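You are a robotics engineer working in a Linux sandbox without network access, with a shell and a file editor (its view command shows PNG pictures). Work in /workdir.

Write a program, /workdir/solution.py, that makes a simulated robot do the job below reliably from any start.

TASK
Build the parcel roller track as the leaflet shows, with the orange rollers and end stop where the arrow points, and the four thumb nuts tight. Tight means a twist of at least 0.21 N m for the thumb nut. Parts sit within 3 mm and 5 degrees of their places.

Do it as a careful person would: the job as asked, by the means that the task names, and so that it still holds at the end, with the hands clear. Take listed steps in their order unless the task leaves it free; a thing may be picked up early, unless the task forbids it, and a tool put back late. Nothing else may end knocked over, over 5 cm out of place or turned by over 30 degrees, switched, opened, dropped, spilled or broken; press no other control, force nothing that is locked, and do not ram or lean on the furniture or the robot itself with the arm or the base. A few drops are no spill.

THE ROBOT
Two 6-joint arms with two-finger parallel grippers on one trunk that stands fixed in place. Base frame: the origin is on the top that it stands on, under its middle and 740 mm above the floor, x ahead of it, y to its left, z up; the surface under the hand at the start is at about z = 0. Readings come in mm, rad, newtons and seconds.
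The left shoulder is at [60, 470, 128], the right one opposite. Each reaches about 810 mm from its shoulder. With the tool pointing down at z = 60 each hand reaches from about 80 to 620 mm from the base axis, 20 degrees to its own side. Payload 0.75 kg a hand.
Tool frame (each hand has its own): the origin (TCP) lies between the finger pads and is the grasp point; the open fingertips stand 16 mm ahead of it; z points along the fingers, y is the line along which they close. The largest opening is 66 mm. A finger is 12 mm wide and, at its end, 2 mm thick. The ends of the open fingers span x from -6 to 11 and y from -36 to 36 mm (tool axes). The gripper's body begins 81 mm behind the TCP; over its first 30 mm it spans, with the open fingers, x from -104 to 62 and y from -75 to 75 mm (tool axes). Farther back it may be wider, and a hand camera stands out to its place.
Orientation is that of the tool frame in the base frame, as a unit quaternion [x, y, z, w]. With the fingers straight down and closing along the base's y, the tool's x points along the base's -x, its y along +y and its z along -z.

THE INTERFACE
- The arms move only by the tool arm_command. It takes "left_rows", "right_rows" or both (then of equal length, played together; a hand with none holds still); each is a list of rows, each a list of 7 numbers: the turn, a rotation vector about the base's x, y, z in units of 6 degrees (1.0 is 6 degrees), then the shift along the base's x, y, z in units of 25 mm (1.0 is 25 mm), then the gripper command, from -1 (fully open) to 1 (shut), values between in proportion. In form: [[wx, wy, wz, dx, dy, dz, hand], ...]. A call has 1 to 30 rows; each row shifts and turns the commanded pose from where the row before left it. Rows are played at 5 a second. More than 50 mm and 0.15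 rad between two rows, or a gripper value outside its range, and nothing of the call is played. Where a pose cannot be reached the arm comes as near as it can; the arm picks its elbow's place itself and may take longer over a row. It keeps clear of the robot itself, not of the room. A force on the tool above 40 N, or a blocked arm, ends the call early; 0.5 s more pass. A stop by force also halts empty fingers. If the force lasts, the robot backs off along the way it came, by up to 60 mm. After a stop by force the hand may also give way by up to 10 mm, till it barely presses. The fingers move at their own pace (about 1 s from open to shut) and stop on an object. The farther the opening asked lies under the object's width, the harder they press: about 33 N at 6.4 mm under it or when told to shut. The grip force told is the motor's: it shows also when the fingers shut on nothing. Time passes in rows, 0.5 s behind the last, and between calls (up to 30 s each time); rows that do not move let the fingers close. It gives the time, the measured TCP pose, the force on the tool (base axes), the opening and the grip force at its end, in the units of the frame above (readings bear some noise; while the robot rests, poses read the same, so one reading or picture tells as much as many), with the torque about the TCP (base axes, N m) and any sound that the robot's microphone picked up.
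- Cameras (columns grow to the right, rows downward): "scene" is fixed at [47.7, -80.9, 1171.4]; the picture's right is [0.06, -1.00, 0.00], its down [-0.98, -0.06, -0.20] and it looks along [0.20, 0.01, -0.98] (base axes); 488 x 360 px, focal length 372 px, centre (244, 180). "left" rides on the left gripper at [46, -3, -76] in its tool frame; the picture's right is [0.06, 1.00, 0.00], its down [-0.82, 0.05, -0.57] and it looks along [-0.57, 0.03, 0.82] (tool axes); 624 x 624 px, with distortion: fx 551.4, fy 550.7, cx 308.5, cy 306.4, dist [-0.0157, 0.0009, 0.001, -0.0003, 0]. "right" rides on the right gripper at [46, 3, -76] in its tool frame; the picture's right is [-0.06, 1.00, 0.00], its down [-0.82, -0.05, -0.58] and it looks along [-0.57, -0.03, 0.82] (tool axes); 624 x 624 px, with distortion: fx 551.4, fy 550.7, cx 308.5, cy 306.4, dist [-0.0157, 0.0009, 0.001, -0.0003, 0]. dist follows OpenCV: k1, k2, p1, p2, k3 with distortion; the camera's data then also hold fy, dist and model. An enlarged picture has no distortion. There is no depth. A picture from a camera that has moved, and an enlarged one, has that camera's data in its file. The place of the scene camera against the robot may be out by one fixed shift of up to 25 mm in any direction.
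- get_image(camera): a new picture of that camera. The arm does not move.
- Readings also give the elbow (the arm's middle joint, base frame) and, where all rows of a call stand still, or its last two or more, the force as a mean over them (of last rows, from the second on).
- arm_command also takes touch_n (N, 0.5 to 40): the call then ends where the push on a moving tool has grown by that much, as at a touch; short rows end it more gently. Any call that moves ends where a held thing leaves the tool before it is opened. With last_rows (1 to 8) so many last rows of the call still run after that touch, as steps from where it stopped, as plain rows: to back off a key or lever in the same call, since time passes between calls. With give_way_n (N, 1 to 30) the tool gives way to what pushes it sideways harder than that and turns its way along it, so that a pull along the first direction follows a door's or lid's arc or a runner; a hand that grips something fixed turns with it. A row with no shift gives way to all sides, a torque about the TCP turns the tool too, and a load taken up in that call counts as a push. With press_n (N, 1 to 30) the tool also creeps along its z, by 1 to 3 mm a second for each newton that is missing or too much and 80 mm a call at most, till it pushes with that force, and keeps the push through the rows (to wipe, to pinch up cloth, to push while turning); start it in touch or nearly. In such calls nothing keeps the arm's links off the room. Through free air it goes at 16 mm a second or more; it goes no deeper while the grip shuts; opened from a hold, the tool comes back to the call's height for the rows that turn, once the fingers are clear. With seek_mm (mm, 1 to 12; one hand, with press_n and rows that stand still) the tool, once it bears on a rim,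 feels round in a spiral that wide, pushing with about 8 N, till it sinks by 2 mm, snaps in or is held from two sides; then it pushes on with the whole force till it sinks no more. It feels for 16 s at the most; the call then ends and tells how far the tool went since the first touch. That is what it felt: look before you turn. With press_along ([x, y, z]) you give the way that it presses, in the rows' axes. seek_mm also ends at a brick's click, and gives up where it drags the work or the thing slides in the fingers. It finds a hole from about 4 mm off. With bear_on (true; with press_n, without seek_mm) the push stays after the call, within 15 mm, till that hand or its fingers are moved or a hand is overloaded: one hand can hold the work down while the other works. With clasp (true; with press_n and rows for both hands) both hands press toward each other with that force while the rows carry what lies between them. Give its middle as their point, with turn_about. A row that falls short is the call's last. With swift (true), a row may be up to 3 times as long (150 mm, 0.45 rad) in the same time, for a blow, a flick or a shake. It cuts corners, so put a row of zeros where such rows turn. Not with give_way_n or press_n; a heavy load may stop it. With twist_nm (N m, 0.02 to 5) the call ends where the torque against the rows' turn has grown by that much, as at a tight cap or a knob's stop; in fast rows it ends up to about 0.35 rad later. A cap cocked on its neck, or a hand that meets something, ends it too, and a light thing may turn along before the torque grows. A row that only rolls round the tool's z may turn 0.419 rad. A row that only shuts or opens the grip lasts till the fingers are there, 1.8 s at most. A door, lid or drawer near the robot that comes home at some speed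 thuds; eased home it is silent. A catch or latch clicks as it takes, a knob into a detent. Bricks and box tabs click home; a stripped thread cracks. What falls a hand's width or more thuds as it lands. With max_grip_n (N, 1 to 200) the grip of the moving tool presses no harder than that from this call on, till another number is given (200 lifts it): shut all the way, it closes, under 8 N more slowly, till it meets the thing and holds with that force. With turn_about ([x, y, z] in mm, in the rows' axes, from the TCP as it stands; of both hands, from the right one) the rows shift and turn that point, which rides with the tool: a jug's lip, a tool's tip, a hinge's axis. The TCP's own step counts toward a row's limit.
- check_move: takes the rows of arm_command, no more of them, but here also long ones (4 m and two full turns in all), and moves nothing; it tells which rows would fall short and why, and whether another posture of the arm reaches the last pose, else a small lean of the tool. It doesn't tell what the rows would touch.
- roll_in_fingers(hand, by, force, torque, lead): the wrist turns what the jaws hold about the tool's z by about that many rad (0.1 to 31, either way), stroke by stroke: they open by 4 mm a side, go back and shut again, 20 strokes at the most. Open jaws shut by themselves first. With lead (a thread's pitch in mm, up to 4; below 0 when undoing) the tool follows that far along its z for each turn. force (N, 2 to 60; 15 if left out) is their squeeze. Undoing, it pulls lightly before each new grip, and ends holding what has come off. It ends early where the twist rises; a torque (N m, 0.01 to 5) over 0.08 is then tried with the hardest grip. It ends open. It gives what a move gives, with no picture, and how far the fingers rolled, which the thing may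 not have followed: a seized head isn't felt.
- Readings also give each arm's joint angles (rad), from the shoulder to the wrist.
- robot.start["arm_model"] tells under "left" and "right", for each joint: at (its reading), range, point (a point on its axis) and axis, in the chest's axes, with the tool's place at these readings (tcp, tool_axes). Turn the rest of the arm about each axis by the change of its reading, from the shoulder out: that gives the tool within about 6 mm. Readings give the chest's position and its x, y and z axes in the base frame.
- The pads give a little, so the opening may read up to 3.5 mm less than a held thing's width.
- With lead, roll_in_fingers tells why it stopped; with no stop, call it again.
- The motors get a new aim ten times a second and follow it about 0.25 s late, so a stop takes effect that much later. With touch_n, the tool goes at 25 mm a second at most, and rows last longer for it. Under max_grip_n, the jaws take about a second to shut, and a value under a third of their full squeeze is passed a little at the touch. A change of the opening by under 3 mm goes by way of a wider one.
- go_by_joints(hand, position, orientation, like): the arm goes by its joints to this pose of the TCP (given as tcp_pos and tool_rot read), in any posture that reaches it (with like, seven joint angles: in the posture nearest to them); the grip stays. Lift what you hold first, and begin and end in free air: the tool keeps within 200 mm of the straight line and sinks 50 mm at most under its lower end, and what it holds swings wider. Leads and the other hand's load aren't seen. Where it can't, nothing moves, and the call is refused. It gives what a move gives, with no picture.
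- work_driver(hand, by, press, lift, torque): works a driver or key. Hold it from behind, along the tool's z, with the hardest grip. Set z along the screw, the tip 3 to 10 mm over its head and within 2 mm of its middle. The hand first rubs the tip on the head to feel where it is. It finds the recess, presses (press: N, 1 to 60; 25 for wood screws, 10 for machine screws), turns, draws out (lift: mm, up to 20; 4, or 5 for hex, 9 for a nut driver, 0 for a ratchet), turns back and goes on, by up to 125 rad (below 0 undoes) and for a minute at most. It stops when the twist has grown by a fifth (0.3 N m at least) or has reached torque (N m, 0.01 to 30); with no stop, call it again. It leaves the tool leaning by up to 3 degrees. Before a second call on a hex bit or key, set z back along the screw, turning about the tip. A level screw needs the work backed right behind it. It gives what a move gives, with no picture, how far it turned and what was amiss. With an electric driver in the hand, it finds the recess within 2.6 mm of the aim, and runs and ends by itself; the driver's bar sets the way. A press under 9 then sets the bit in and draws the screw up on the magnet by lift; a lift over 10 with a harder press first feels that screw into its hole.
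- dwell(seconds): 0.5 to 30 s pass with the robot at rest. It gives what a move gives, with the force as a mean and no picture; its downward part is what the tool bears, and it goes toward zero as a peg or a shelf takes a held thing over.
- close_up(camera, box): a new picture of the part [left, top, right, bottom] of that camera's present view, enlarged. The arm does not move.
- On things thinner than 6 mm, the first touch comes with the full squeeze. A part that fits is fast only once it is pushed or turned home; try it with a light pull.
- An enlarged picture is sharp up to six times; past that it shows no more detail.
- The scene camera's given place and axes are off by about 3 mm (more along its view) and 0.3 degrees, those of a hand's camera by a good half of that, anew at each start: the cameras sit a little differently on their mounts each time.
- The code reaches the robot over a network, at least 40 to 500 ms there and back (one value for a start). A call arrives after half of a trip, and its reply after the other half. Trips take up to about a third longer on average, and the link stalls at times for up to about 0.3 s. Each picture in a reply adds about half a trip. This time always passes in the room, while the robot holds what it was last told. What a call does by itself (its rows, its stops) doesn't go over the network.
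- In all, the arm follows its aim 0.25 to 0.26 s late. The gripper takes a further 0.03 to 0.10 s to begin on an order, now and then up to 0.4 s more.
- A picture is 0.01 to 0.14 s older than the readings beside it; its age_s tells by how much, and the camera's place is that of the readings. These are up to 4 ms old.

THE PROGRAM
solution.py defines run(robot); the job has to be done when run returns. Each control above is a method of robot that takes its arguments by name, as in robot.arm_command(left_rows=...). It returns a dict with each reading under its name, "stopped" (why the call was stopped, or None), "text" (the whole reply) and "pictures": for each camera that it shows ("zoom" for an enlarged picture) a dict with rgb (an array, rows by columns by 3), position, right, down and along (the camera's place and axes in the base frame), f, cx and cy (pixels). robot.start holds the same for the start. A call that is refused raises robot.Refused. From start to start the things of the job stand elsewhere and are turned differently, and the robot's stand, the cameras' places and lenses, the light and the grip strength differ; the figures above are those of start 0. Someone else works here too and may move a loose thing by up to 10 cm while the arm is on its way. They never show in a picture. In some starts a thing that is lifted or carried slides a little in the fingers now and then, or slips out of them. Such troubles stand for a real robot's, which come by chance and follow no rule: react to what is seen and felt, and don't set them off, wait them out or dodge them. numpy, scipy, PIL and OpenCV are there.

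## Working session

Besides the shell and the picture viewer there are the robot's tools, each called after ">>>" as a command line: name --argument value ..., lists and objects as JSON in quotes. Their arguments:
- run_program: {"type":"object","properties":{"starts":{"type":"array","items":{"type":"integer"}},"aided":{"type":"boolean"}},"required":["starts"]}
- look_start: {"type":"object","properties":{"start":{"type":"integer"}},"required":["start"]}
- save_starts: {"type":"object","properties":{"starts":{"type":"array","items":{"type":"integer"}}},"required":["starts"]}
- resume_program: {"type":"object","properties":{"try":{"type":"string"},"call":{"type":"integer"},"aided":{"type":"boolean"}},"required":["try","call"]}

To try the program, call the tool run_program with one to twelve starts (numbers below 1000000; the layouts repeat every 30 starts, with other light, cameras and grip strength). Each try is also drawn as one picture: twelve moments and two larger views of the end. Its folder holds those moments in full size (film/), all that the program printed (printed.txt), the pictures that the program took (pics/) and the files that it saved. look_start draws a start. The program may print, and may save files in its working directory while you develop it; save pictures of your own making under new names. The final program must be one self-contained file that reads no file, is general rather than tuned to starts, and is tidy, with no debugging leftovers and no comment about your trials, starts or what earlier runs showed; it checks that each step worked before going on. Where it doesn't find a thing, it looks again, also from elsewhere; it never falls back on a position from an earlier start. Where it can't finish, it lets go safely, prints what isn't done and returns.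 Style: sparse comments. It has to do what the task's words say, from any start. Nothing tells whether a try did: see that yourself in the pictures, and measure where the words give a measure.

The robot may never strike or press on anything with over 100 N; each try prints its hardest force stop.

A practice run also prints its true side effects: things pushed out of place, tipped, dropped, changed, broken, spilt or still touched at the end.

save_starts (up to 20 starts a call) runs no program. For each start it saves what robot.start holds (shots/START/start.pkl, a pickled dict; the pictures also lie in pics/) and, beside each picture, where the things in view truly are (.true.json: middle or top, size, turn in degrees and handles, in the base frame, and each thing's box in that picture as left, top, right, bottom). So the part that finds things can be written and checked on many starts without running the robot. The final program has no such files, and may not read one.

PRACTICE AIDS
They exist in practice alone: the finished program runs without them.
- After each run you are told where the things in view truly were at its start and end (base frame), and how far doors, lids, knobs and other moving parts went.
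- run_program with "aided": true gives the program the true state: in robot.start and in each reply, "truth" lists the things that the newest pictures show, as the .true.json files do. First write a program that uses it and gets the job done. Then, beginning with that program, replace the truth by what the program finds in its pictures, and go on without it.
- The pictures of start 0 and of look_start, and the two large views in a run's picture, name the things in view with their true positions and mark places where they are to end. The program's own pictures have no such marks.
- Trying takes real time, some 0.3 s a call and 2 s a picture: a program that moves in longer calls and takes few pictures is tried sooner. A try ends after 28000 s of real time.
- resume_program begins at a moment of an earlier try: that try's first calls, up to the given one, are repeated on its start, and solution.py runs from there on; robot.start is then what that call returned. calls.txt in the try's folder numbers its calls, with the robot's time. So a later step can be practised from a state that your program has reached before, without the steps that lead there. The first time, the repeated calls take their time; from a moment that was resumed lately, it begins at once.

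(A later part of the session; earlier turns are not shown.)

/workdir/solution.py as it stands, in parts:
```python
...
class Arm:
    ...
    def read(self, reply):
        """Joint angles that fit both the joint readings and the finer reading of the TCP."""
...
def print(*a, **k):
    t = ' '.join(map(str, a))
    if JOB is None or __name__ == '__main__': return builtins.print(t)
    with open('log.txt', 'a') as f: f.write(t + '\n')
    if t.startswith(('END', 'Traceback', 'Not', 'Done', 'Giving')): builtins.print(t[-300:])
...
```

```bash
cd /workdir; grep -n "view.fit" src/*.py dev/*.py | head; wc -l src/*.py; python3 dev/names.py | grep -v "unused local"; awk 'length>140{print FILENAME": "FNR": "length}' src/*.py | head
```

```text
src/e_world.py:361:        view.fit = S, u, r, fit
    93 src/a_base.py
   210 src/b_shapes.py
   188 src/c_view.py
   184 src/d_arm.py
   362 src/e_world.py
   263 src/f_find.py
   280 src/g_plan.py
   196 src/h_rig.py
   670 src/i_job.py
  2446 total
unused globals {'run', 'TABLE', 'finger_shape'}
stored, never read {'fit'}
longest line 140
```

```bash
cd /workdir; sed -n 345,362p src/e_world.py; grep -n "TABLE\|finger_shape" src/*.py dev/hook*.py | head -20; grep -n "#" src/*.py | head -80
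```

```text
                if final and tight < .2:
                    share = np.array([agreement(J[k], ends[k], matched[k]) for k in rows])
                    valid = (share > .4) | tracked & np.array([matched[k].mean() > .5 for k in rows])
                w = valid[body] * fit / (1 + (r / (tight * reach)) ** 2) ** 2 * .25 / fine ** 2
                A = block_diag(*[(J[k].T * w[k]) @ J[k] for k in rows])
                pull = np.concatenate([(J[k].T * w[k]) @ offset[k] for k in rows]) + A @ y
                keep = inv(np.eye(len(C)) + A @ C)
                step = C @ keep @ pull - y
            y += step
            if final:
                break
        if learn:
            PD = self.P @ D.T
            self.nudge(PD @ keep @ pull)
            self.P -= PD @ keep @ A @ PD.T
            self.P = (self.P + self.P.T) / 2
        view.fit = S, u, r, fit
        return {parts[i]: (len(k), s) for i, k, s in zip(used, rows, share)}
src/b_shapes.py:5:TABLE, GREY, RED, BLUE, YELLOW, BLACK, STEEL, ORANGE, WOOD, BRASS, ROBOT, HOLE = range(12)
src/b_shapes.py:204:def finger_shape(side, grow=1.2):
src/b_shapes.py:210:FINGERS = {side: finger_shape(side) for side in (-1, 1)}
src/a_base.py:19:# ---------------------------------------------------------------- poses
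src/b_shapes.py:3:# ---------------------------------------------------------------- the kit
src/b_shapes.py:7:# Under its thread, a stud widens in a step.
src/b_shapes.py:113:        # Seen at a grazing angle, polished brass mirrors the table.
src/b_shapes.py:179:# For each kind, the sections to hold it by: width, bottom, top, the fingertips' height over the bottom, offsets along it.
src/b_shapes.py:189:# A finger's cross-sections in the tool frame: z, x from, x to, inner y, outer y.
src/c_view.py:3:# ---------------------------------------------------------------- pictures
src/c_view.py:5:# For each material, the ranges of log(red/green), log(blue/green) and brightness, with the table as white.
src/d_arm.py:3:# ---------------------------------------------------------------- the arms
src/d_arm.py:6:# What is learnt about an arm, in groups of six: its joints' zeros, its foot, its sag, its camera's mount, and the rest.
src/d_arm.py:139:# For each joint: its sag for each N m of load, and how far it trails through friction at no load and for each N m.
src/e_world.py:3:# ---------------------------------------------------------------- what is known
src/e_world.py:5:# Guesses at how a part has slid in the fingers: the slide, how far to look round it, and how much better it has to fit.
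src/e_world.py:287:        # The shift tells where the middle of the parts lies in the picture, the roll how they are turned.
src/e_world.py:313:        # Each part has seven unknowns: its pose, and by how much glare and blur make it look wider.
src/f_find.py:3:# ---------------------------------------------------------------- finding parts
src/f_find.py:5:# The ranges of x and y in which parts are laid out, and those in which a stray one is looked for.
src/f_find.py:26:# For each kind: the turns to try, in degrees, and the patches (map, x from, x to, y from, y to, weight) that make its score.
src/f_find.py:39:# A map's material, and two heights at which a part's footprint shows that material from any side.
src/g_plan.py:3:# ---------------------------------------------------------------- planning
src/g_plan.py:10:# The way of a hand that takes a part: how far back along the fingers, and how far up.
src/g_plan.py:14:# The tool's pose in a part's frame, the width between the fingers, and how far back they are clear of the part.
src/g_plan.py:16:# An arm takes a part, turned by spin, and brings it to the pose end: in a goal, on the table, or for the move after.
src/h_rig.py:3:# ---------------------------------------------------------------- moving and looking
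src/i_job.py:3:# ---------------------------------------------------------------- the job
src/i_job.py:5:# Small shifts to try when a part has caught on a stud.
src/i_job.py:15:    # ------------------------------------------------------------ finding
src/i_job.py:205:    # ------------------------------------------------------------ carrying
src/i_job.py:487:    # ------------------------------------------------------------ the nuts
src/i_job.py:549:    # ------------------------------------------------------------ the order of work
```

```bash
cd /workdir; cat src/a_base.py src/b_shapes.py src/c_view.py
```

```text
"""Builds the parcel roller track. Lengths are in mm, angles in rad."""
import os
from collections import namedtuple

os.environ.setdefault('OPENBLAS_NUM_THREADS', '1')

import cv2
import numpy as np
from scipy.linalg import block_diag
from scipy.optimize import linear_sum_assignment
from scipy.spatial import ConvexHull
from scipy.spatial.transform import Rotation

cv2.setNumThreads(1)
PI = np.pi
DEG = PI / 180


# ---------------------------------------------------------------- poses

def pose(p=(0, 0, 0), R=None):
    T = np.eye(4)
    T[:3, 3] = p
    if R is not None:
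        T[:3, :3] = R
    return T


def turn(axis, angle):
    """Rotation about x, y or z, or a stack of them."""
    i, j = {'x': (1, 2), 'y': (2, 0), 'z': (0, 1)}[axis]
    T = np.tile(np.eye(4), np.shape(angle) + (1, 1))
    T[..., i, i] = T[..., j, j] = np.cos(angle)
    T[..., j, i] = np.sin(angle)
    T[..., i, j] = -np.sin(angle)
    return T


def shift(x=0., y=0., z=0.):
    return pose((x, y, z))


def flat(x, y, z, yaw):
    return shift(x, y, z) @ turn('z', yaw)


def inv(T):
    return np.linalg.inv(T)


def exp6(x):
    return pose(x[:3], cv2.Rodrigues(np.array(x[3:], float))[0])


def log6(T):
    return np.r_[T[:3, 3], Rotation.from_matrix(T[:3, :3]).as_rotvec()]


def apply(T, X):
    return np.asarray(X, float) @ np.swapaxes(T[..., :3, :3], -1, -2) + (T[:3, 3] if T.ndim == 2 else T[..., None, :3, 3])


def adjoint(T):
    """Maps a small motion in the frame T to the same motion about the base's origin."""
    R, A = T[:3, :3], np.zeros((6, 6))
    A[:3, :3] = A[3:, 3:] = R
    A[:3, 3:] = np.cross(T[:3, 3], R.T).T
    return A


def norm(v):
    return np.linalg.norm(v, axis=-1)


def unit(v):
    return v / np.maximum(norm(v), 1e-12)[..., None]


def wrap(a):
    return (a + PI) % (2 * PI) - PI


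def yaw_of(T):
    return np.arctan2(T[1, 0], T[0, 0])


def between(A, B, t):
    """Poses on the straight way from A to B."""
    d = log6(inv(A) @ B)
    return np.array([A @ exp6(d * k) for k in t])


DOWN = turn('y', PI)


# ---------------------------------------------------------------- the kit

TABLE, GREY, RED, BLUE, YELLOW, BLACK, STEEL, ORANGE, WOOD, BRASS, ROBOT, HOLE = range(12)
CORNER, ROD, DECAL = range(3)
# Under its thread, a stud widens in a step.
STUD_X, STUD_Y, STUD_TOP, STUD_STEP = 142., 60., 78., 62.7
PITCH, TIGHT, FIRM = 1.25, .21, .36
NOTCHES = 36. * np.arange(-3, 4)
RACK_HEIGHT = 23.6
AXES = {'x': np.eye(3)[[1, 2, 0]], 'y': np.array([[1., 0, 0], [0, 0, 1], [0, -1, 0]]), 'z': np.eye(3)}


def circle(r, centre=(0, 0), n=32):
    a = np.arange(n) * 2 * PI / n
    return r * np.c_[np.cos(a), np.sin(a)] + centre


def rect(x0, x1, y0, y1):
    return np.array([[x0, y0], [x1, y0], [x1, y1], [x0, y1]], float)


def prism(poly, lo, hi, axis='z'):
    return np.array([[*p, z] for p in poly for z in (lo, hi)]) @ AXES[axis]


class Shape:
    """Convex solids, which hide and block, and the edges that a camera sees."""

    def __init__(self, rough=.17):
        self.solids, self.edges, self.boxes, self.rounding = [], [], [], []
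        self.rough = rough

    def solid(self, points, material, axis='z', radius=0.):
        planes = np.unique(ConvexHull(points).equations.round(5), axis=0)
        self.solids.append((planes[:, :3], -planes[:, 3], material))
        self.boxes.append([np.min(points, 0), np.max(points, 0)])
        self.rounding.append((AXES[axis], radius))
        return self

    def edge(self, a, b, n1, n2, material, kind, radius=0.):
        self.edges.append(np.r_[a, b, n1, n2, material, kind, radius])

    def outline(self, poly, lo, hi, material, radius, axis='z', sides=True, bottom=True):
        M = AXES[axis]
        d = unit(np.roll(poly, -1, 0) - poly)
        n = np.c_[d[:, 1], -d[:, 0], 0 * d[:, 0]] @ M
        for i, (a, b) in enumerate(zip(poly, np.roll(poly, -1, 0))):
            for z, face in [(hi, M[2])] + [(lo, -M[2])] * bottom:
                self.edge(np.r_[a, z] @ M, np.r_[b, z] @ M, n[i], face, material, CORNER, radius)
            if sides and d[i - 1, 0] * d[i, 1] > d[i - 1, 1] * d[i, 0]:
                self.edge(np.r_[a, lo] @ M, np.r_[a, hi] @ M, n[i - 1], n[i], material, CORNER, radius)
        return self

    def box(self, x, y, height, material, radius, bottom=True):
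        poly = rect(-x, x, -y, y)
        return self.solid(prism(poly, 0, height), material).outline(poly, 0, height, material, radius, bottom=bottom)

    def rod(self, r, lo, hi, material, radius, centre=(0, 0), axis='z'):
        M = AXES[axis]
        self.solid(prism(circle(1.02 * r, centre, 12), lo, hi, axis), material, axis, r)
        for a, b in (lo, hi), (hi, lo):
            self.edge(np.r_[centre, a] @ M, np.r_[centre, b] @ M, M[0], M[1], material, ROD, r)
        return self if radius is None else self.outline(circle(r, centre), lo, hi, material, radius, axis, sides=False)

    def stud(self, centre):
        rim = np.c_[circle(3, centre, 24), np.full(24, STUD_TOP)]
        for a, b in zip(rim, np.roll(rim, -1, 0)):
            self.edge(a, b, unit(np.cross(unit(b - a), [0, 0, 1]) + [0, 0, 1]), [0, 0, 1], STEEL, CORNER)
        return self.rod(3.9, 10, STUD_TOP - 2, STEEL, None, centre).solid(prism(circle(3.1, centre, 8), 70, STUD_TOP), STEEL)

    def decal(self, poly, z, material, up=1):
        for a, b in zip(poly, np.roll(poly, -1, 0)):
            d = unit(b - a)
            self.edge(np.r_[a, z], np.r_[b, z], [0, 0, up], [d[1], -d[0], 0], material, DECAL)
        return self

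    def holes(self, r, xs, top):
        for x in xs:
            self.decal(circle(r, (x, 0)), top, HOLE).decal(circle(r, (x, 0)), 0, HOLE, -1)
        return self

    def done(self):
        self.boxes = np.array(self.boxes)
        self.lo, self.hi = self.boxes[:, 0].min(0), self.boxes[:, 1].max(0)
        self.middle, self.size = (self.lo + self.hi) / 2, norm(self.hi - self.lo) / 2
        if self.edges:
            E = np.array(self.edges)
            length = norm(E[:, 3:6] - E[:, :3])
            n = np.maximum(1, length.round()).astype(int)
            t = np.concatenate([(np.arange(k) + .5) / k for k in n])[:, None]
            self.E, self.step = np.repeat(E, n, 0), np.repeat(length / n, n)
            self.X = self.E[:, :3] * (1 - t) + self.E[:, 3:6] * t
            self.tangent = unit(self.E[:, 3:6] - self.E[:, :3])
            self.rank = np.arange(len(t)) * 0.6180339887 % 1
            self.skin = self.X[self.rank < self.step / 12]
        return self

    def contour(self, k, eye):
        """The edge points k seen from eye: place, outward direction, whether shown, whether an inner crease."""
        E, X = self.E[k], self.X[k]
        n1, n2, kind, r = E[:, 6:9], E[:, 9:12], E[:, 13:14], E[:, 14:]
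        v = unit(eye - X)
        f1, f2 = (n1 * v).sum(1, keepdims=True), (n2 * v).sum(1, keepdims=True)
        crease = (kind == CORNER) & (f1 > 0) & (f2 > 0)
        out = unit(np.cross(self.tangent[k], v))
        side = (out * np.where(crease, n1 - n2, np.where(kind == DECAL, n2, n1 + n2))).sum(1, keepdims=True)
        out = np.where((side < 0) & (kind != ROD), -out, out)
        shown = (kind == ROD) | (f1 > .15 * (kind == DECAL)) | (kind == CORNER) & (f2 > 0)
        X = X - (kind == CORNER) * r * (n1 + n2) / (1 + (n1 * n2).sum(1, keepdims=True))
        shown &= ~crease | ~np.isin(E[:, 12:13], (BLACK, BRASS))
        # Seen at a grazing angle, polished brass mirrors the table.
        shown &= (E[:, 12:13] != BRASS) | (f2 > -.93)
        return X + r * np.where(crease, unit(n1 + n2), out), out, shown[:, 0], crease[:, 0]


def bed_shape():
    arrow = np.array([[-108.3, -10], [52.7, -10], [52.7, -29.7], [113.1, 0], [52.7, 29.7], [52.7, 10], [-108.3, 10]])
    s = Shape().box(160, 75, 10, GREY, .9, bottom=False).decal(arrow, 10.35, RED)
    s.solid(prism(arrow[[0, 1, 5, 6]], 1, 10.35), RED).solid(prism(arrow[2:5], 1, 10.35), RED)
    for centre in rect(-STUD_X, STUD_X, -STUD_Y, STUD_Y):
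        s.stud(centre)
    return s.done()


def rail_shape():
    w, c, floor = 3.5, 1.5, 19.7
    poly = [(-156, 0), (156, 0), (156, 30)]
    for x in NOTCHES[::-1]:
        poly += [(x + w + c, 30), (x + w, 30 - c), (x + w, floor), (x - w, floor), (x - w, 30 - c), (x - w - c, 30)]
    s = Shape().outline(np.array(poly + [(-156, 30)], float), -9, 9, BLUE, .55, 'y')
    s.solid(prism(rect(-156, 156, -9, 9), 0, floor), BLUE)
    for a, b in zip(np.r_[-156, NOTCHES + w], np.r_[NOTCHES - w, 156]):
        tooth = [(a, floor), (b, floor), (b, 30 - c), (b - c * (b < 156), 30), (a + c * (a > -156), 30), (a, 30 - c)]
        s.solid(prism(tooth, -9, 9, 'y'), BLUE)
    return s.holes(4.75, (-STUD_X, STUD_X), 30).done()


def roller_shape(material):
    s = Shape(.25).rod(10, -46.1, 46.1, material, .6, axis='x').rod(9, -49.1, 49.1, BLACK, .4, axis='x')
    return s.rod(3, -66, 66, STEEL, .4, axis='x').done()


def nut_shape():
    head = circle(14, n=12) @ turn('z', 15 * DEG)[:2, :2]
    s = Shape(.3).solid(prism(head, 5, 15), BRASS, radius=14).outline(head, 5, 15, BRASS, .3)
    return s.rod(7.7, 0, 5, BRASS, .1).holes(4.3, [0], 15).done()


def block(x0, x1, y0, y1, z0, z1, material=ROBOT, shape=None):
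    return (shape or Shape()).solid(prism(rect(x0, x1, y0, y1), z0, z1), material)


SHAPES = {
    'bed': bed_shape(),
    'rail': rail_shape(),
    'steel': roller_shape(STEEL),
    'orange': roller_shape(ORANGE),
    'bar': Shape().box(156, 8, 16, YELLOW, .5).holes(4.75, (-STUD_X, STUD_X), 16).done(),
    'stop': Shape().box(74, 9, 12, RED, .5).box(30, 13, 24, BLACK, 3, bottom=False).holes(4.75, (-STUD_Y, STUD_Y), 12).done(),
    'spacer': Shape().rod(9.5, 0, 12, BLACK, .4).holes(4.65, [0], 12).done(),
    'nut': nut_shape(),
}
COUNT = {'bed': 1, 'rail': 2, 'bar': 2, 'stop': 1, 'orange': 2, 'steel': 5, 'nut': 4, 'spacer': 2}
NAMES = {'rail': 'notched rail', 'steel': 'steel roller', 'orange': 'brake roller', 'bar': 'guide bar', 'stop': 'end stop',
         'spacer': 'spacer', 'nut': 'thumb nut'}
GOALS = {
    'rail': [shift(0, y, 10.6) for y in (-STUD_Y, STUD_Y)],
    'steel': [flat(x, 0, 33.3, PI / 2) for x in NOTCHES[:5]],
    'orange': [flat(x, 0, 33.3, PI / 2) for x in NOTCHES[5:]],
    'bar': [shift(0, y, 40.6) for y in (-STUD_Y, STUD_Y)],
    'stop': [flat(STUD_X, 0, 56.6, PI / 2)],
    'spacer': [shift(-STUD_X, y, 56.6) for y in (-STUD_Y, STUD_Y)],
    'nut': [shift(x, y, 68.6) for x, y in rect(-STUD_X, STUD_X, -STUD_Y, STUD_Y)],
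}
ROLLERS, ROUND = ('steel', 'orange'), ('spacer', 'nut')
BEAMS = {'rail': BLUE, 'bar': YELLOW, 'stop': RED}
# For each kind, the sections to hold it by: width, bottom, top, the fingertips' height over the bottom, offsets along it.
SECTIONS = {'rail': [(18, 0, 30, 6, (0, 18, -18, 54, -54, 90, -90))], 'bar': [(16, 0, 16, 4, (0, 18, -18, 54, -54, 90, -90))],
            'stop': [(26, 0, 24, 5, (0, 12, -12)), (18, 0, 12, 3, (48, -48))], 'steel': [(20, -10, 10, 2, (0,))],
            'orange': [(20, -10, 10, 2, (0,))], 'spacer': [(19, 0, 12, 2.5, (0,))], 'nut': [(27, 0, 15, 3, (0,))]}
RACK = block(-66, 66, -29, 29, 0, 6, WOOD)
RACK = block(52, 62, -29, 29, 0, 27, WOOD, block(-62, -52, -29, 29, 0, 27, WOOD, RACK)).done()
MAST = Shape().rod(50, 0, 55, ROBOT, None).rod(37, 0, 105, ROBOT, None).rod(19, 0, 700, ROBOT, None).done()
FOOT = Shape().rod(112, 0, 40, ROBOT, None).rod(62, 0, 175, ROBOT, None).done()
LEAFLET = block(0, 150, -216, 216, 0, 320).done()

# A finger's cross-sections in the tool frame: z, x from, x to, inner y, outer y.
FINGER = np.array([[16, -3, 8, 0, 2], [-36, -22, 24, 3.8, 23.5], [-54, -29, 29, 5.3, 26.5], [-81, -21, 21, 7, 26.5]])
PALM = block(-30, 30, -77, 77, -125, -81, shape=block(-40, 40, -40, 40, -245, -125))
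PALM = block(-128, -30, -26, 26, -142, -84, shape=block(30, 62, -12, 12, -92, -66, shape=PALM)).done()
LINK = block(-36, 36, -36, 36, 0, 300, shape=block(-60, 60, -50, 50, -55, 55)).done()


def rests(kind):
    """How a round part may lie: upright, on its head, or on its side."""
    across, _, height = SECTIONS[kind][0][:3]
    ways = [(height / 2, tilt, yaw) for tilt in (0, 180) for yaw in (0, 10, -10)][:6 if kind == 'nut' else 1]
    ways += [(across / 2, 90, yaw) for yaw in range(0, 360, 20)]
    return [flat(0, 0, z, yaw * DEG) @ turn('y', tilt * DEG) @ shift(z=-height / 2) for z, tilt, yaw in ways]


def finger_shape(side, grow=1.2):
    points = [[x, side * y, z + grow] for z, x0, x1, y0, y1 in FINGER
              for x in (x0 - grow, x1 + grow) for y in (y0 - grow / 2, y1 + grow)]
    return Shape().solid(np.array(points), ROBOT).done()


FINGERS = {side: finger_shape(side) for side in (-1, 1)}


# ---------------------------------------------------------------- pictures

# For each material, the ranges of log(red/green), log(blue/green) and brightness, with the table as white.
LOOK = np.float32([
    [-.12, .16, -.22, .12, .40, 1.5],
    [-.20, .08, -.08, .20, .12, .72],
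    [.60, 1.5, -.30, .20, .15, 1.1],
    [-.95, -.25, .35, 1.0, .08, .95],
    [.03, .36, -1.5, -.55, .20, 1.3],
    [-.20, .20, -.20, .20, .00, .36],
    [-.25, .30, -.45, .25, .22, 2.2],
    [.50, 1.1, -1.3, -.45, .20, 1.2],
    [.12, .42, -.58, -.22, .18, 1.1],
    [.15, .55, -1.5, -.55, .18, 1.3],
    [-.20, .20, -.20, .20, .00, .45],
    [-2., 2.0, -2.0, 2.0, .00, 2.0]])


def traits(colour):
    q = np.log(np.maximum(colour, 0) + np.float32(.04))
    return q[..., 0] - q[..., 1], q[..., 2] - q[..., 1], (colour[..., 0] + colour[..., 1] + colour[..., 2]) / 3


def likeness(seen, material, give=(.12, .12, .1)):
    B = LOOK[material]
    off = sum((np.maximum(np.maximum(B[..., 2 * i] - t, t - B[..., 2 * i + 1]), 0) / give[i]) ** 2 for i, t in enumerate(seen))
    glare = np.clip((seen[2] - 1.08) / .12, 0, 1) * (material == BRASS)
    return np.maximum(np.exp(-.5 * off), glare)


def cast(eye, rays, bodies):
    """Depth, material and body that each ray meets first."""
    depth = eye[2] / np.maximum(-rays[:, 2], 1e-6)
    material, who = np.zeros(len(rays), int), np.full(len(rays), -1)
    ahead = unit(rays)
    for i, (shape, T) in enumerate(bodies):
        c = apply(T, shape.middle) - eye
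        k = np.flatnonzero(ahead @ c >= np.sqrt(c @ c - shape.size ** 2)) if norm(c) > shape.size else np.arange(len(rays))
        o, d = (eye - T[:3, 3]) @ T[:3, :3], rays[k] @ T[:3, :3] + 1e-9
        t0, t1 = (shape.lo - o) / d, (shape.hi - o) / d
        inside = np.maximum(np.minimum(t0, t1).max(1), 0) < np.maximum(t0, t1).min(1)
        k, d = k[inside], d[inside]
        for normals, offsets, m in shape.solids if len(k) else ():
            slope = normals @ d.T + 1e-12
            t = (offsets - normals @ o)[:, None] / slope
            near, far = np.where(slope < 0, t, 0).max(0), np.where(slope > 0, t, 1e9).min(0)
            hit = (near > 0) & (near < far) & (near < depth[k])
            depth[k[hit]], material[k[hit]], who[k[hit]] = near[hit], m, i
    return depth, material, who


class View:
    def __init__(self, camera, picture):
        self.camera, self.rgb = camera, np.asarray(picture['rgb'], np.uint8)
        self.size = np.array(self.rgb.shape[1::-1])
        self.f = np.array([picture['f'], picture.get('fy') or picture['f']], float)
        self.c = np.array([picture['cx'], picture['cy']]) - .5
        self.k = np.zeros(5) if picture.get('dist') is None else np.array(picture['dist'], float)
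        U, _, V = np.linalg.svd(np.c_[picture['right'], picture['down'], picture['along']])
        self.given = pose(picture['position'], U @ V)

    def pixels(self, Xc):
        x = Xc[..., :2] / np.maximum(Xc[..., 2:], 1e-3)
        r2, p = np.minimum((x * x).sum(-1, keepdims=True), 4), self.k[[3, 2]]
        return (x * (1 + r2 * (self.k[0] + r2 * self.k[1]) + 2 * (x @ p)[..., None]) + r2 * p) * self.f + self.c

    def rays(self, u):
        x = np.c_[(u - self.c) / self.f, np.ones(len(u))]
        for _ in range(2):
            x[:, :2] += (u - self.pixels(x)) / self.f
        return x

    def within(self, u, margin=4):
        return ((u >= margin) & (u <= self.size - 1 - margin)).all(-1)

    def balance(self, Tc, bodies, white):
        """Scales the colours so that the table is white; gives the table's colour."""
        u = np.stack(np.meshgrid(*[np.linspace(3, n - 4, 36).astype(int) for n in self.size]), -1).reshape(-1, 2)
        rays = self.rays(u) @ Tc[:3, :3].T
        depth, _, who = cast(Tc[:3, 3], rays, bodies)
        X = Tc[:3, 3] + rays * depth[:, None]
        colour = self.rgb[u[:, 1], u[:, 0]] + 1.
        tinted = colour / (white if white is not None else colour.mean())
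        plain = (who < 0) & (abs(X[:, 0] - 280) < 280) & (abs(X[:, 1]) < 560) & (colour.min(1) > 12)
        plain &= np.ptp(tinted, axis=1) < (.35 if white is None else .18) * tinted.mean(1)
        if white is not None:
            plain &= tinted.mean(1) > .68
        if plain.sum() > 60 or white is None:
            colour = colour[plain if plain.any() else ...]
            level = colour.sum(1)
            white = np.median(colour[(level >= np.percentile(level, 55)) & (level <= np.percentile(level, 92))], 0)
        self.image = (self.rgb / white).astype(np.float32)
        return white

    def samples(self, Tc, bodies, wanted, gap=7):
        """Points on those edges of the wanted bodies that this picture should show."""
        found = [np.zeros((0, 12))]
        for i in wanted:
            shape, T = bodies[i]
            M = inv(Tc) @ T
            centre = apply(M, shape.middle)
            reach = shape.size * self.f[0] / max(centre[2] - shape.size, 1)
            if centre[2] < -shape.size or centre[2] > shape.size and not self.within(self.pixels(centre), -1.5 * reach):
                continue
            spacing = np.clip(shape.size * self.f[0] / max(centre[2], 20) / 8, 2, gap)
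            k = np.flatnonzero(shape.rank < self.f[0] / np.maximum(apply(M, shape.X)[:, 2], 20) * shape.step / spacing)
            X, out, shown, crease = shape.contour(k, inv(M)[:3, 3])
            Xc = apply(M, X)
            u = self.pixels(Xc)
            along = 10 * (self.pixels(apply(M, X + .1 * shape.tangent[k])) - u)
            n = unit(along[:, ::-1] * [1, -1])
            n *= np.sign(((self.pixels(apply(M, X + .1 * out)) - u) * n).sum(1, keepdims=True))
            keep = shown & (Xc[:, 2] > 20) & self.within(u) & (shape.rank[k] < norm(along) * shape.step[k] / spacing)
            found.append(np.c_[np.full(len(k), i), X, u, n, Xc[:, 2], crease, shape.E[k, 12:14]][keep])
        A = np.vstack(found)
        body, u, n, z, material, kind = A[:, 0], A[:, 4:6], A[:, 6:8], A[:, 8], A[:, 10], A[:, 11]
        off = n * np.maximum(2.5, .6 * self.f[0] / z)[:, None]
        depth, met, who = (a.reshape(3, -1) for a in
                           cast(Tc[:3, 3], self.rays(np.vstack([u - off, u + off, u])) @ Tc[:3, :3].T, bodies))
        keep = (who[0] == body) & ((met[0] == material) | (kind == DECAL)) & ((met[1] == material) == (A[:, 9] > 0))
        keep &= (depth[2] > z - np.where(kind == ROD, 12, 4)) & ((depth[1] > z - 3) | (who[1] == body))
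        S = dict(body=body.astype(int), X=A[:, 1:4], u=u, n=n, z=z, inner=material.astype(int), outer=met[1])
        return {name: a[keep] for name, a in S.items()}

    def match(self, S, u, reach):
        """Looks across each sample for its edge, up to reach pixels from u; gives the offsets and how well they fit."""
        R = int(np.ceil(reach.max()))
        k = np.arange(-R - 3, R + 4, dtype=np.float32)
        u, n = np.float32(u), np.float32(S['n'])
        P = sum(cv2.remap(self.image, u[:, :1] + n[:, :1] * k + a * n[:, 1:], u[:, 1:] + n[:, 1:] * k - a * n[:, :1],
                          cv2.INTER_LINEAR, borderMode=cv2.BORDER_REPLICATE) for a in (-1.2, 0, 1.2)) / 3
        slope = np.sqrt(((P[:, 2:] - P[:, :-2]) ** 2).sum(2)) / 2
        before, g, after = slope[:, 1:-3], slope[:, 2:-2], slope[:, 3:-1]
        i, j = np.nonzero((g >= before) & (g > after) & (g > .012) & (abs(k[3:-3]) <= reach[:, None] + .5))
        inner, outer, beyond = S['inner'][i], S['outer'][i], traits(P[i, j + 6])
        fits = likeness(beyond, outer)
        distinct = (inner != outer) & (inner != STEEL) & (inner != HOLE) & (outer != STEEL)
        fits = np.where(distinct, np.maximum(fits, .3) * (1.05 - likeness(beyond, inner) * (1 - fits)),
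                        np.maximum(fits, .3 * (inner == STEEL)))
        fits *= likeness(traits(P[i, j]), inner) * g[i, j] / (g[i, j] + .04)
        score = np.zeros(g.shape)
        score[i, j] = fits * np.exp(-.6 * (k[3:-3][j] / reach[i]) ** 2)
        i, j = np.arange(len(g)), score.argmax(1)
        a, b, c = before[i, j], g[i, j], after[i, j]
        return j - R + np.clip(.5 * (a - c) / np.minimum(a - 2 * b + c, -1e-6), -.5, .5), score[i, j] * (score[i, j] > .08)

    def best_shift(self, sets, reach):
        """Of several sets of samples, the one that a shift of up to reach pixels lays best on the picture."""
        step = int(np.clip(reach // 16, 2, 6))
        R = int(reach // step) + 1
        small = traits(cv2.resize(self.image, None, fx=1 / step, fy=1 / step, interpolation=cv2.INTER_AREA))
        maps = [np.pad(likeness(small, m), R + 4, constant_values=.3) for m in range(HOLE)]
        best = (-1, 0, np.zeros(2))
        for index, S in enumerate(sets):
            k = np.flatnonzero((S['inner'] != S['outer']) & (S['inner'] != HOLE))
            k = k[::len(k) // 300 + 1]
            a, b = ((S['u'][k] + s * (step + 1) * S['n'][k] + .5) // step + 4 for s in (-1, 1))
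            total = np.zeros((2 * R + 1,) * 2)
            for (x, y), (p, q), m in zip(a.astype(int), b.astype(int), S['inner'][k]):
                total += maps[m][y:y + 2 * R + 1, x:x + 2 * R + 1] * (1 - maps[m][q:q + 2 * R + 1, p:p + 2 * R + 1])
            total /= len(k) + 10
            if total.max() > best[0]:
                best = (total.max(), index, (np.array(np.unravel_index(total.argmax(), total.shape))[::-1] - R) * step)
        return best

    def from_above(self, Tc, xs, ys, z):
        """The picture laid on the level plane at height z, and where it covers that plane."""
        M = inv(Tc).astype(np.float32)
        Xc = np.float32(xs)[:, None, None] * M[:3, 0] + np.float32(ys)[None, :, None] * M[:3, 1] + (z * M[:3, 2] + M[:3, 3])
        u = self.pixels(Xc).astype(np.float32)
        return cv2.remap(self.image, u, None, cv2.INTER_LINEAR), self.within(u, 1) & (Xc[..., 2] > 30)


def stitch(whole, tiles):
    """One large picture from enlarged parts of a fixed camera's view."""
    views = [View('scene', t) for t in tiles]
    f = views[0].f[0]
    corners = np.array([[(-v.c * f / v.f), ((v.size - v.c) * f / v.f)] for v in views])
    centre, size = -corners[:, 0].min(0), np.ptp(corners.reshape(-1, 2), axis=0).astype(int)
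    rgb = np.zeros((size[1], size[0], 3), np.uint8)
    for v in [View('scene', whole)] + views:
        s = f / v.f[0]
        M = np.c_[s * np.eye(2), centre - s * v.c]
        cover = cv2.warpAffine(np.full(v.rgb.shape[:2], 255, np.uint8), M, tuple(size)) == 255
        rgb[cover] = cv2.warpAffine(v.rgb, M, tuple(size), flags=cv2.INTER_CUBIC, borderMode=cv2.BORDER_REPLICATE)[cover]
    return View('scene', dict(whole, rgb=rgb, f=f, fy=f, dist=None, cx=centre[0] + .5, cy=centre[1] + .5))
```

```bash
cd /workdir; cp -r src src_054; sed -i '/view.fit = S, u, r, fit/d' src/e_world.py; cat src/*.py > solution.py; python3 -c "import ast;ast.parse(open('solution.py').read())"; python3 -c "import solution; print('ok')"; python3 dev/names.py; grep -n "open(\|pickle\|truth\|imwrite\|np.save\|np.load" solution.py; grep -n "print(" solution.py; md5sum solution.py
```

```text
ok
unused local between d
unused local rests across
unused local rests height
unused local best_shift small
unused local finger_points x0
unused local finger_points x1
unused local finger_points y0
unused local finger_points y1
unused local true_frames B
unused local acquire_lying upright
unused local observe Gc
unused local observe pad
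unused local observe ends
unused local observe matched
unused local observe w
unused local discover skin
unused local fit_loose turns
unused local viewpoints leans
unused local site widths
unused local site poses
unused local free_spots yaws
unused local by_table onward
unused local by_hand turns
unused local by_hand level
unused local next_move site
unused local overview ys
unused local post_watcher bodies
unused local park eye
unused local follow result
unused local place world
unused local inspect result
unused globals {'run', 'finger_shape', 'TABLE'}
stored, never read set()
longest line 140
1850:            print('Going on for now:', trouble)
2398:                    print('Trying again:', trouble)
2433:                print('While clearing away:', trouble)
2443:        print('Giving up:', trouble)
2445:    print('Not done: ' + ', '.join(left) if left else 'Done: the track is built and its nuts are tight.')
1e0731a750a67981165042de7b331d57  solution.py
```

```bash
cd /workdir; cat src/i_job.py | sed -n 1,330p
```

```text
# ---------------------------------------------------------------- the job

# Small shifts to try when a part has caught on a stud.
DITHER = np.array([[0, 0], [0, 0], [1, 0], [-.5, .9], [-.5, -.9], [.5, .9], [.5, -.9]])


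class Job(Rig):
    def __init__(self, robot):
        super().__init__(robot)
        self.move, self.site, self.failures, self.bed_astray = None, None, 0, False
        self.rng = np.random.default_rng(0)

    # ------------------------------------------------------------ finding

    def park(self, X=SPOTS):
        """Takes the arms to where they hide the fewest of these spots from the scene camera; gives those still hidden."""
        eye, hidden = self.lenses['scene'].given[:3, 3], np.zeros(len(X), bool)
        for arm in self.arms:
            A = [arm.aside(swing, radius, 290) for swing in (PI / 2, .9, .3, -.3) for radius in (230, 330, 430)]
            behind = np.array([cast(eye, X - eye, arm.bodies(a))[2] >= 0 for a in A])
            k = np.argmax(behind.mean(1) < behind.mean(1).min() + .02)
            self.travel(arm, A[k])
            hidden |= behind[k]
        return X[hidden]

    def review(self, view, part):
        """Fits the parts to a picture; tells whether it shows this loose part at or near its pose."""
        world = self.world
        n, share = world.observe(view).get(part, (0, 0))
        if part.holder is None and (part.kind in ROUND if part.askew else share < .5):
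            if world.acquire_lying(view, part, part.T, max(.55, share + .05) if part.askew else max(.66, share + .25)):
                return True
        return share > .35 and n >= 15

    def find_from_afar(self):
        """Finds the bed, and most parts, with the scene camera; gives its pictures."""
        world, unseen, views = self.world, SPOTS, []
        while len(views) < 3 and (world.bed.lost or len(unseen) > .05 * len(SPOTS)):
            unseen = self.park(unseen if len(unseen) else SPOTS)
            views.append(self.overview())
            world.observe(views[-1])
            discover(world, views[-1])
        if world.bed.lost:
            raise Trouble('the track bed is not to be seen')
        find_leaflets(world, views)
        return views

    def survey(self):
        """Finds the parts, and learns from them where the arms and cameras truly are."""
        world, overviews, views = self.world, self.find_from_afar(), []
        for arm in self.arms:
            own = np.array([p.T[:3, 3] for p in world.known() if (p.T - world.bed.T)[1, 3] * arm.side > 0] or [world.bed.T[:3, 3]])
            middle, side = world.bed.T[:3, 3] * [1, 1, 0], np.array([0, arm.side, 0])
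            targets = [middle, middle, middle + 70 * side, own.mean(0), own[(own @ side).argmax()] - 60 * side,
                       middle + 100 * side + [120, 0, 0], middle]
            count = 0
            for target in targets * 2:
                view = self.calibrate(arm, target, count)
                views += [view] * bool(view)
                count += bool(view)
                if count == len(targets):
                    break
            else:
                raise Trouble('the %s camera does not show the parts' % arm.name)
            self.make_way(arm)
        world.refit(views + overviews)
        try:
            for part in world.known()[1:]:
                if world.rate(views, part)[0] < .4:
                    self.verify(part)
            self.search(*GOALS)
        except Trouble as trouble:
            print('Going on for now:', trouble)
        find_leaflets(world, overviews)

    def calibrate(self, arm, target, count):
        """Looks at the target from where that tells most about the arm."""
        world, space = self.world, Space(self.world, arm)
        A = space.viewpoints(target, (420,) if count == 0 else (280, 350), 70 if count < 2 else 40)
        A = A[np.random.default_rng(len(A)).permutation(len(A))[:120]]
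        if not len(A):
            return None
        gains = []
        for a in A:
            T, G = world.frame(arm, {arm.name: a})
            D = inv(adjoint(T)) @ (G - world.frame(world.bed)[1]) / doubt(.5, .5, .002, .002)[:, None]
            gains.append(np.linalg.slogdet(np.eye(6) + D @ world.P @ D.T)[1] * (count > 0) - .3 * abs(a - arm.a).max()
                         - 8 * (1 + T[2, 2]) * (count == 0))
        try:
            self.travel(arm, A[np.argmax(gains)])
        except Trouble:
            return None
        view, saved = self.look(arm), world.save()
        if count == 0:
            world.aim(view)
        if mean_share(world.observe(view, limit=12 if count < 3 else 6)) < .5:
            world.restore(saved)
            return None
        return view

    def aim_at(self, target, distances, arm, earlier=()):
        """Brings a hand's camera to look at a spot from a new side: steeply down, or unlike the earlier views."""
        self.grip(arm, 66)
        A = Space(self.world, arm, alone=True).viewpoints(target, distances, 30)
        A = A[(abs(A - arm.a).max(1) > .3) & (self.eye(arm, A)[:, 2, 2] < -.72)] if len(A) else A
        if len(A):
            avoid = np.array([view.given[:3, 2] for view in earlier] or [[0, 0, 1]])
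            cost = 4 * (self.eye(arm, A)[:, :3, 2] @ avoid.T).max(1) + .4 * abs(A - arm.a).max(1)
            goal = A[np.argmin(cost + self.rng.uniform(0, .4, len(A)))]
            self.clear_for(arm, goal[None])
            self.travel(arm, goal)

    def look_at(self, target, distances, earlier=()):
        arm = min(self.arms, key=lambda a: norm(a.shoulder[:2] - target[:2]))
        self.aim_at(target, distances, arm, earlier)
        return self.look(arm)

    def verify(self, part):
        """Looks at a loose part from near by, and gives it up if it is not there."""
        self.world.blur(part, doubt(1.5, 0, 0, 1 / part.shape.size))
        views = []
        for distances in (280, 340), (240, 400), (300, 360):
            views.append(self.look_at(self.world.where(part)[:3, 3], distances, views))
            if self.review(views[-1], part):
                return
        self.world.lose(part)
        part.found = False

    def find_on_bed(self, part):
        """Looks whether a part that has left the fingers lies in one of its places, or hangs over it on the studs."""
        world, last = self.world, self.world.where(part)
        for goal in self.open_goals(part.kind):
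            T = world.where(world.bed) @ goal
            if part.lost and norm((T - last)[:2, 3]) < 60:
                view = self.look_at(T[:3, 3], (280, 340))
                world.jostle()
                world.observe(view)
                tilts = [shift(z=STUD_STEP - goal[2, 3] - STUD_X * abs(p)) @ turn('y', p) for p in (0, .025, -.025, .05, -.05)]
                nudges = [np.eye(4)] + tilts[:{'rail': 5, 'bar': 5, 'stop': 1, 'spacer': 1}.get(part.kind, 0)]
                if world.acquire([view], part, lambda D: world.put(part, T @ D, world.bed, doubt(1, 1.5, .01, .01)), nudges, .66):
                    part.seat = goal
                    part.goal = goal if part.off_seat() < 2.8 else None

    def locate(self, part):
        """Looks for a fallen beam or nut from several sides, since it may lie any way up, and on other things."""
        world = self.world
        self.park()
        views, last = [self.overview()], world.where(part)[:3, 3] * [1, 1, 0]
        for count in range(8):
            world.observe(views[-1])
            silhouettes = Silhouettes(world, views[-4:], part)
            T = silhouettes.line(last) if part.kind in BEAMS else silhouettes.lump(last)
            if count > 2 and T is not None and fit_loose(world, views[-3:], part, T, silhouettes.axis):
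                part.found = True
                return
            views.append(self.look_at(last if T is None else T[:3, 3] * [1, 1, count > 0], (330, 400), views[-3:]))

    def search(self, *kinds):
        """Looks for missing parts: where they were last, then with the scene camera, then all over the table."""
        world = self.world

        def missing():
            return [p for p in world.of(*kinds) if p.lost]

        def scan(x, y, distances=(330, 400)):
            view = self.look_at(np.array([x, y, 0.]), distances)
            world.observe(view)
            area = np.clip([[x - 220, x + 220], [y - 220, y + 220]], *np.array(REACH).T[..., None])
            for part in discover(world, view, area, kinds):
                self.verify(part)

        for part in missing():
            if part.found and part.kind != 'nut':
                self.find_on_bed(part)
            if part.lost and part.askew and part.kind != 'spacer':
                self.locate(part)
            for distances in ((330, 380), (420, 480)) * part.found:
                if part.lost:
                    scan(*world.where(part)[:2, 3], distances)
        if missing():
            self.park()
            view = self.overview()
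            world.observe(view)
            for part in discover(world, view, kinds=kinds):
                self.verify(part)
            spots = np.array([[x, y, 0.] for y in (0, -170, 170, -340, 340, 500, -480) for x in (140, 320, 500)])
            racks = [p.rack[:3, 3] for p in world.parts if p.rack is not None and set(missing()) & set(world.of(*ROLLERS))]
            for x, y, _ in racks[::2] + sorted(spots, key=lambda X: coverage(world, view, X)):
                if missing():
                    scan(x, y)
        for part in missing():
            part.upset()
        if missing():
            world.ruled_out = []
            raise Trouble('the %s is not to be found' % NAMES[missing()[0].kind])

    def relocate(self):
        self.park()
        if not find_bed(self.world, self.overview()):
            raise Trouble('the track bed is not to be seen')
        self.bed_astray = False

    # ------------------------------------------------------------ carrying

    def clear_for(self, arm, A, reach=80):
        """Moves the other arm away if it is near any of these postures, or within reach of the fingers."""
        centres, radii = arm.balls(A)
        centres = np.concatenate([centres, apply(arm.tool(A), [[0, 0, -30]])], 1)
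        there, sizes = Space(self.world, arm).other
        gap = (norm(centres[:, :, None] - there) - np.r_[radii, max(reach, 80)][:, None] - sizes).min()
        if gap < 45 and not self.world.other(arm).held:
            self.make_way(self.world.other(arm))

    def grip_pose(self, move):
        return self.world.where(move.part) @ move.spin @ move.grasp.T

    def sight(self, move):
        """Looks at the part from the hand that is to take it; gives the pose to grip it in."""
        world, arm, part = self.world, move.arm, move.part
        planned, view = self.grip_pose(move), self.look(arm)
        if part.holder in self.arms:
            self.follow([view], part)
            return self.grip_pose(move)
        world.blur(part, doubt(1, 0, 0, .5 / part.shape.size))
        if not self.review(view, part):
            world.lose(part)
            raise Trouble('the %s is not where it was' % NAMES[part.kind])
        if part.kind == 'nut' and abs(part.T[2, 2]) > .9:
            world.turn_faces(view, part)
        if part.shape.size > 100:
            silhouettes, T = Silhouettes(world, [view, world.accept(self.shoot('scene'))], part), world.where(part)
            thickness = abs(T[2, 1:3]) @ (part.shape.hi - part.shape.lo)[1:] - 4
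            slide, _ = silhouettes.slide(apply(T, silhouettes.axis), T[:3, 0], 2., thickness)
            if abs(slide) > 8:
                part.T = part.T @ shift(slide)
                world.blur(part, np.array([4, 1, 0, 0, 0, .005]), part)
        T = self.grip_pose(move)
        cost = Space(world, arm, part, alone=True).site_costs(T[None], move.grasp.width + PICK_GAP - 2, TAKING[:3])
        if norm((T - planned)[:3, 3]) > 25 or norm(log6(inv(planned) @ T)[3:]) > .6 or np.isinf(cost[0]):
            raise Trouble('the %s has to be taken another way' % NAMES[part.kind])
        return T

    def take(self, move):
        """Closes the fingers on a part that lies somewhere, or is in the other hand."""
        world, arm, part, grasp = self.world, move.arm, move.part, move.grasp
        T = self.site = self.grip_pose(move)
        start = arm.solve(T @ shift(z=-LIFT))
        self.clear_for(arm, start[None], part.shape.size)
        arm.squeeze = -1.
        self.travel(arm, start)
        self.glide(arm, T @ shift(z=8 - LIFT))
        T = self.sight(move)
        self.grip(arm, grasp.width + PICK_GAP)
        points, over = np.array([[-30., 0, 16], [30, 0, 16]]), shift(z=-grasp.depth)
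        self.glide(arm, T @ over)
        T = self.sight(move)
        if self.miss(arm, T @ over, points) > 2:
            self.settle(arm, T @ over, points, 2, 4)
        self.glide(arm, T @ shift(z=-6), 6)
        self.settle(arm, T, points, .8, 4)
        self.grip(arm, 0)
        if not grasp.width - 4.5 < arm.width < grasp.width + 2:
            part.lost = part.holder not in self.arms
            raise Trouble('the fingers missed the %s' % NAMES[part.kind])
        world.put(part, world.where(part) @ move.spin, arm, doubt(1, 1, .006, .006))
        arm.held, world.other(arm).held = part, None
        self.move, self.site, self.failures = move, None, 0

    def pick(self, move):
        arm, part = move.arm, move.part
        may_stick = part.askew or part.holder is self.world.bed
        self.take(move)
        if may_stick:
            self.withdraw(arm)
        else:
            self.rise(arm, LIFT)
        if not arm.held:
            raise Trouble('the %s sticks' % NAMES[part.kind])
        self.follow([self.look(arm)], part)

    def hand_over(self, move):
        giver, part = move.arm, move.part
        self.site = move.end @ move.grasp.T
        meeting = giver.solve(self.site)
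        self.clear_for(giver, meeting[None], part.shape.size)
        self.travel(giver, meeting)
        self.follow([self.look(giver)], part)
        self.take(move.after._replace(part=part))
        self.grip(giver, move.grasp.width + PICK_GAP)
        self.rise(giver, 0, LIFT)
        self.grip(giver, 66)
        self.follow([self.look(giver), self.look(move.after.arm)], part)
        self.make_way(giver)

    def withdraw(self, arm):
        """Lifts a hand straight up, clear of the studs. It lets go of a part that sticks."""
        start, step = arm.tool(), 7 if arm.held else 14
        for z in np.arange(start[2, 3], 124, step) + step:
            T = arm.tool()
            self.rise(arm, np.clip(z - T[2, 3], 0, 25), speed=7, touching=True)
            if arm.held and arm.pull > 16:
                self.glide(arm, T, 7, touching=True)
                self.abandon(arm)

    def abandon(self, arm):
        """Opens the fingers; where the part then lies has to be found out."""
        part = arm.held
        self.release(arm, None, self.world.where(part))
        self.world.lay(part, part.T * [[1], [1], [0], [1]])
        part.lost = True
        part.upset()

    def follow(self, views, part):
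        """Fits pictures of a held part, which may have slid in the fingers."""
        world, built = self.world, []
        for view in views:
            result = world.observe(view, [p for p in world.known() if p is not part])
            built += [result[p] for p in world.built() if p in result]
        if len(views) > 1 and sum(n * (s - .3) for n, s in built) < 0:
            self.bed_astray = True
            raise Trouble('the track bed is not where it was')
        if world.track(views, part) < .3:
            raise Trouble('the %s is not to be seen in the fingers' % NAMES[part.kind])

    def seat(self, move):
        """Where the part belongs on the bed; a roller goes by the rails as they lie."""
        if move.part.kind not in ROLLERS:
            return move.end
```

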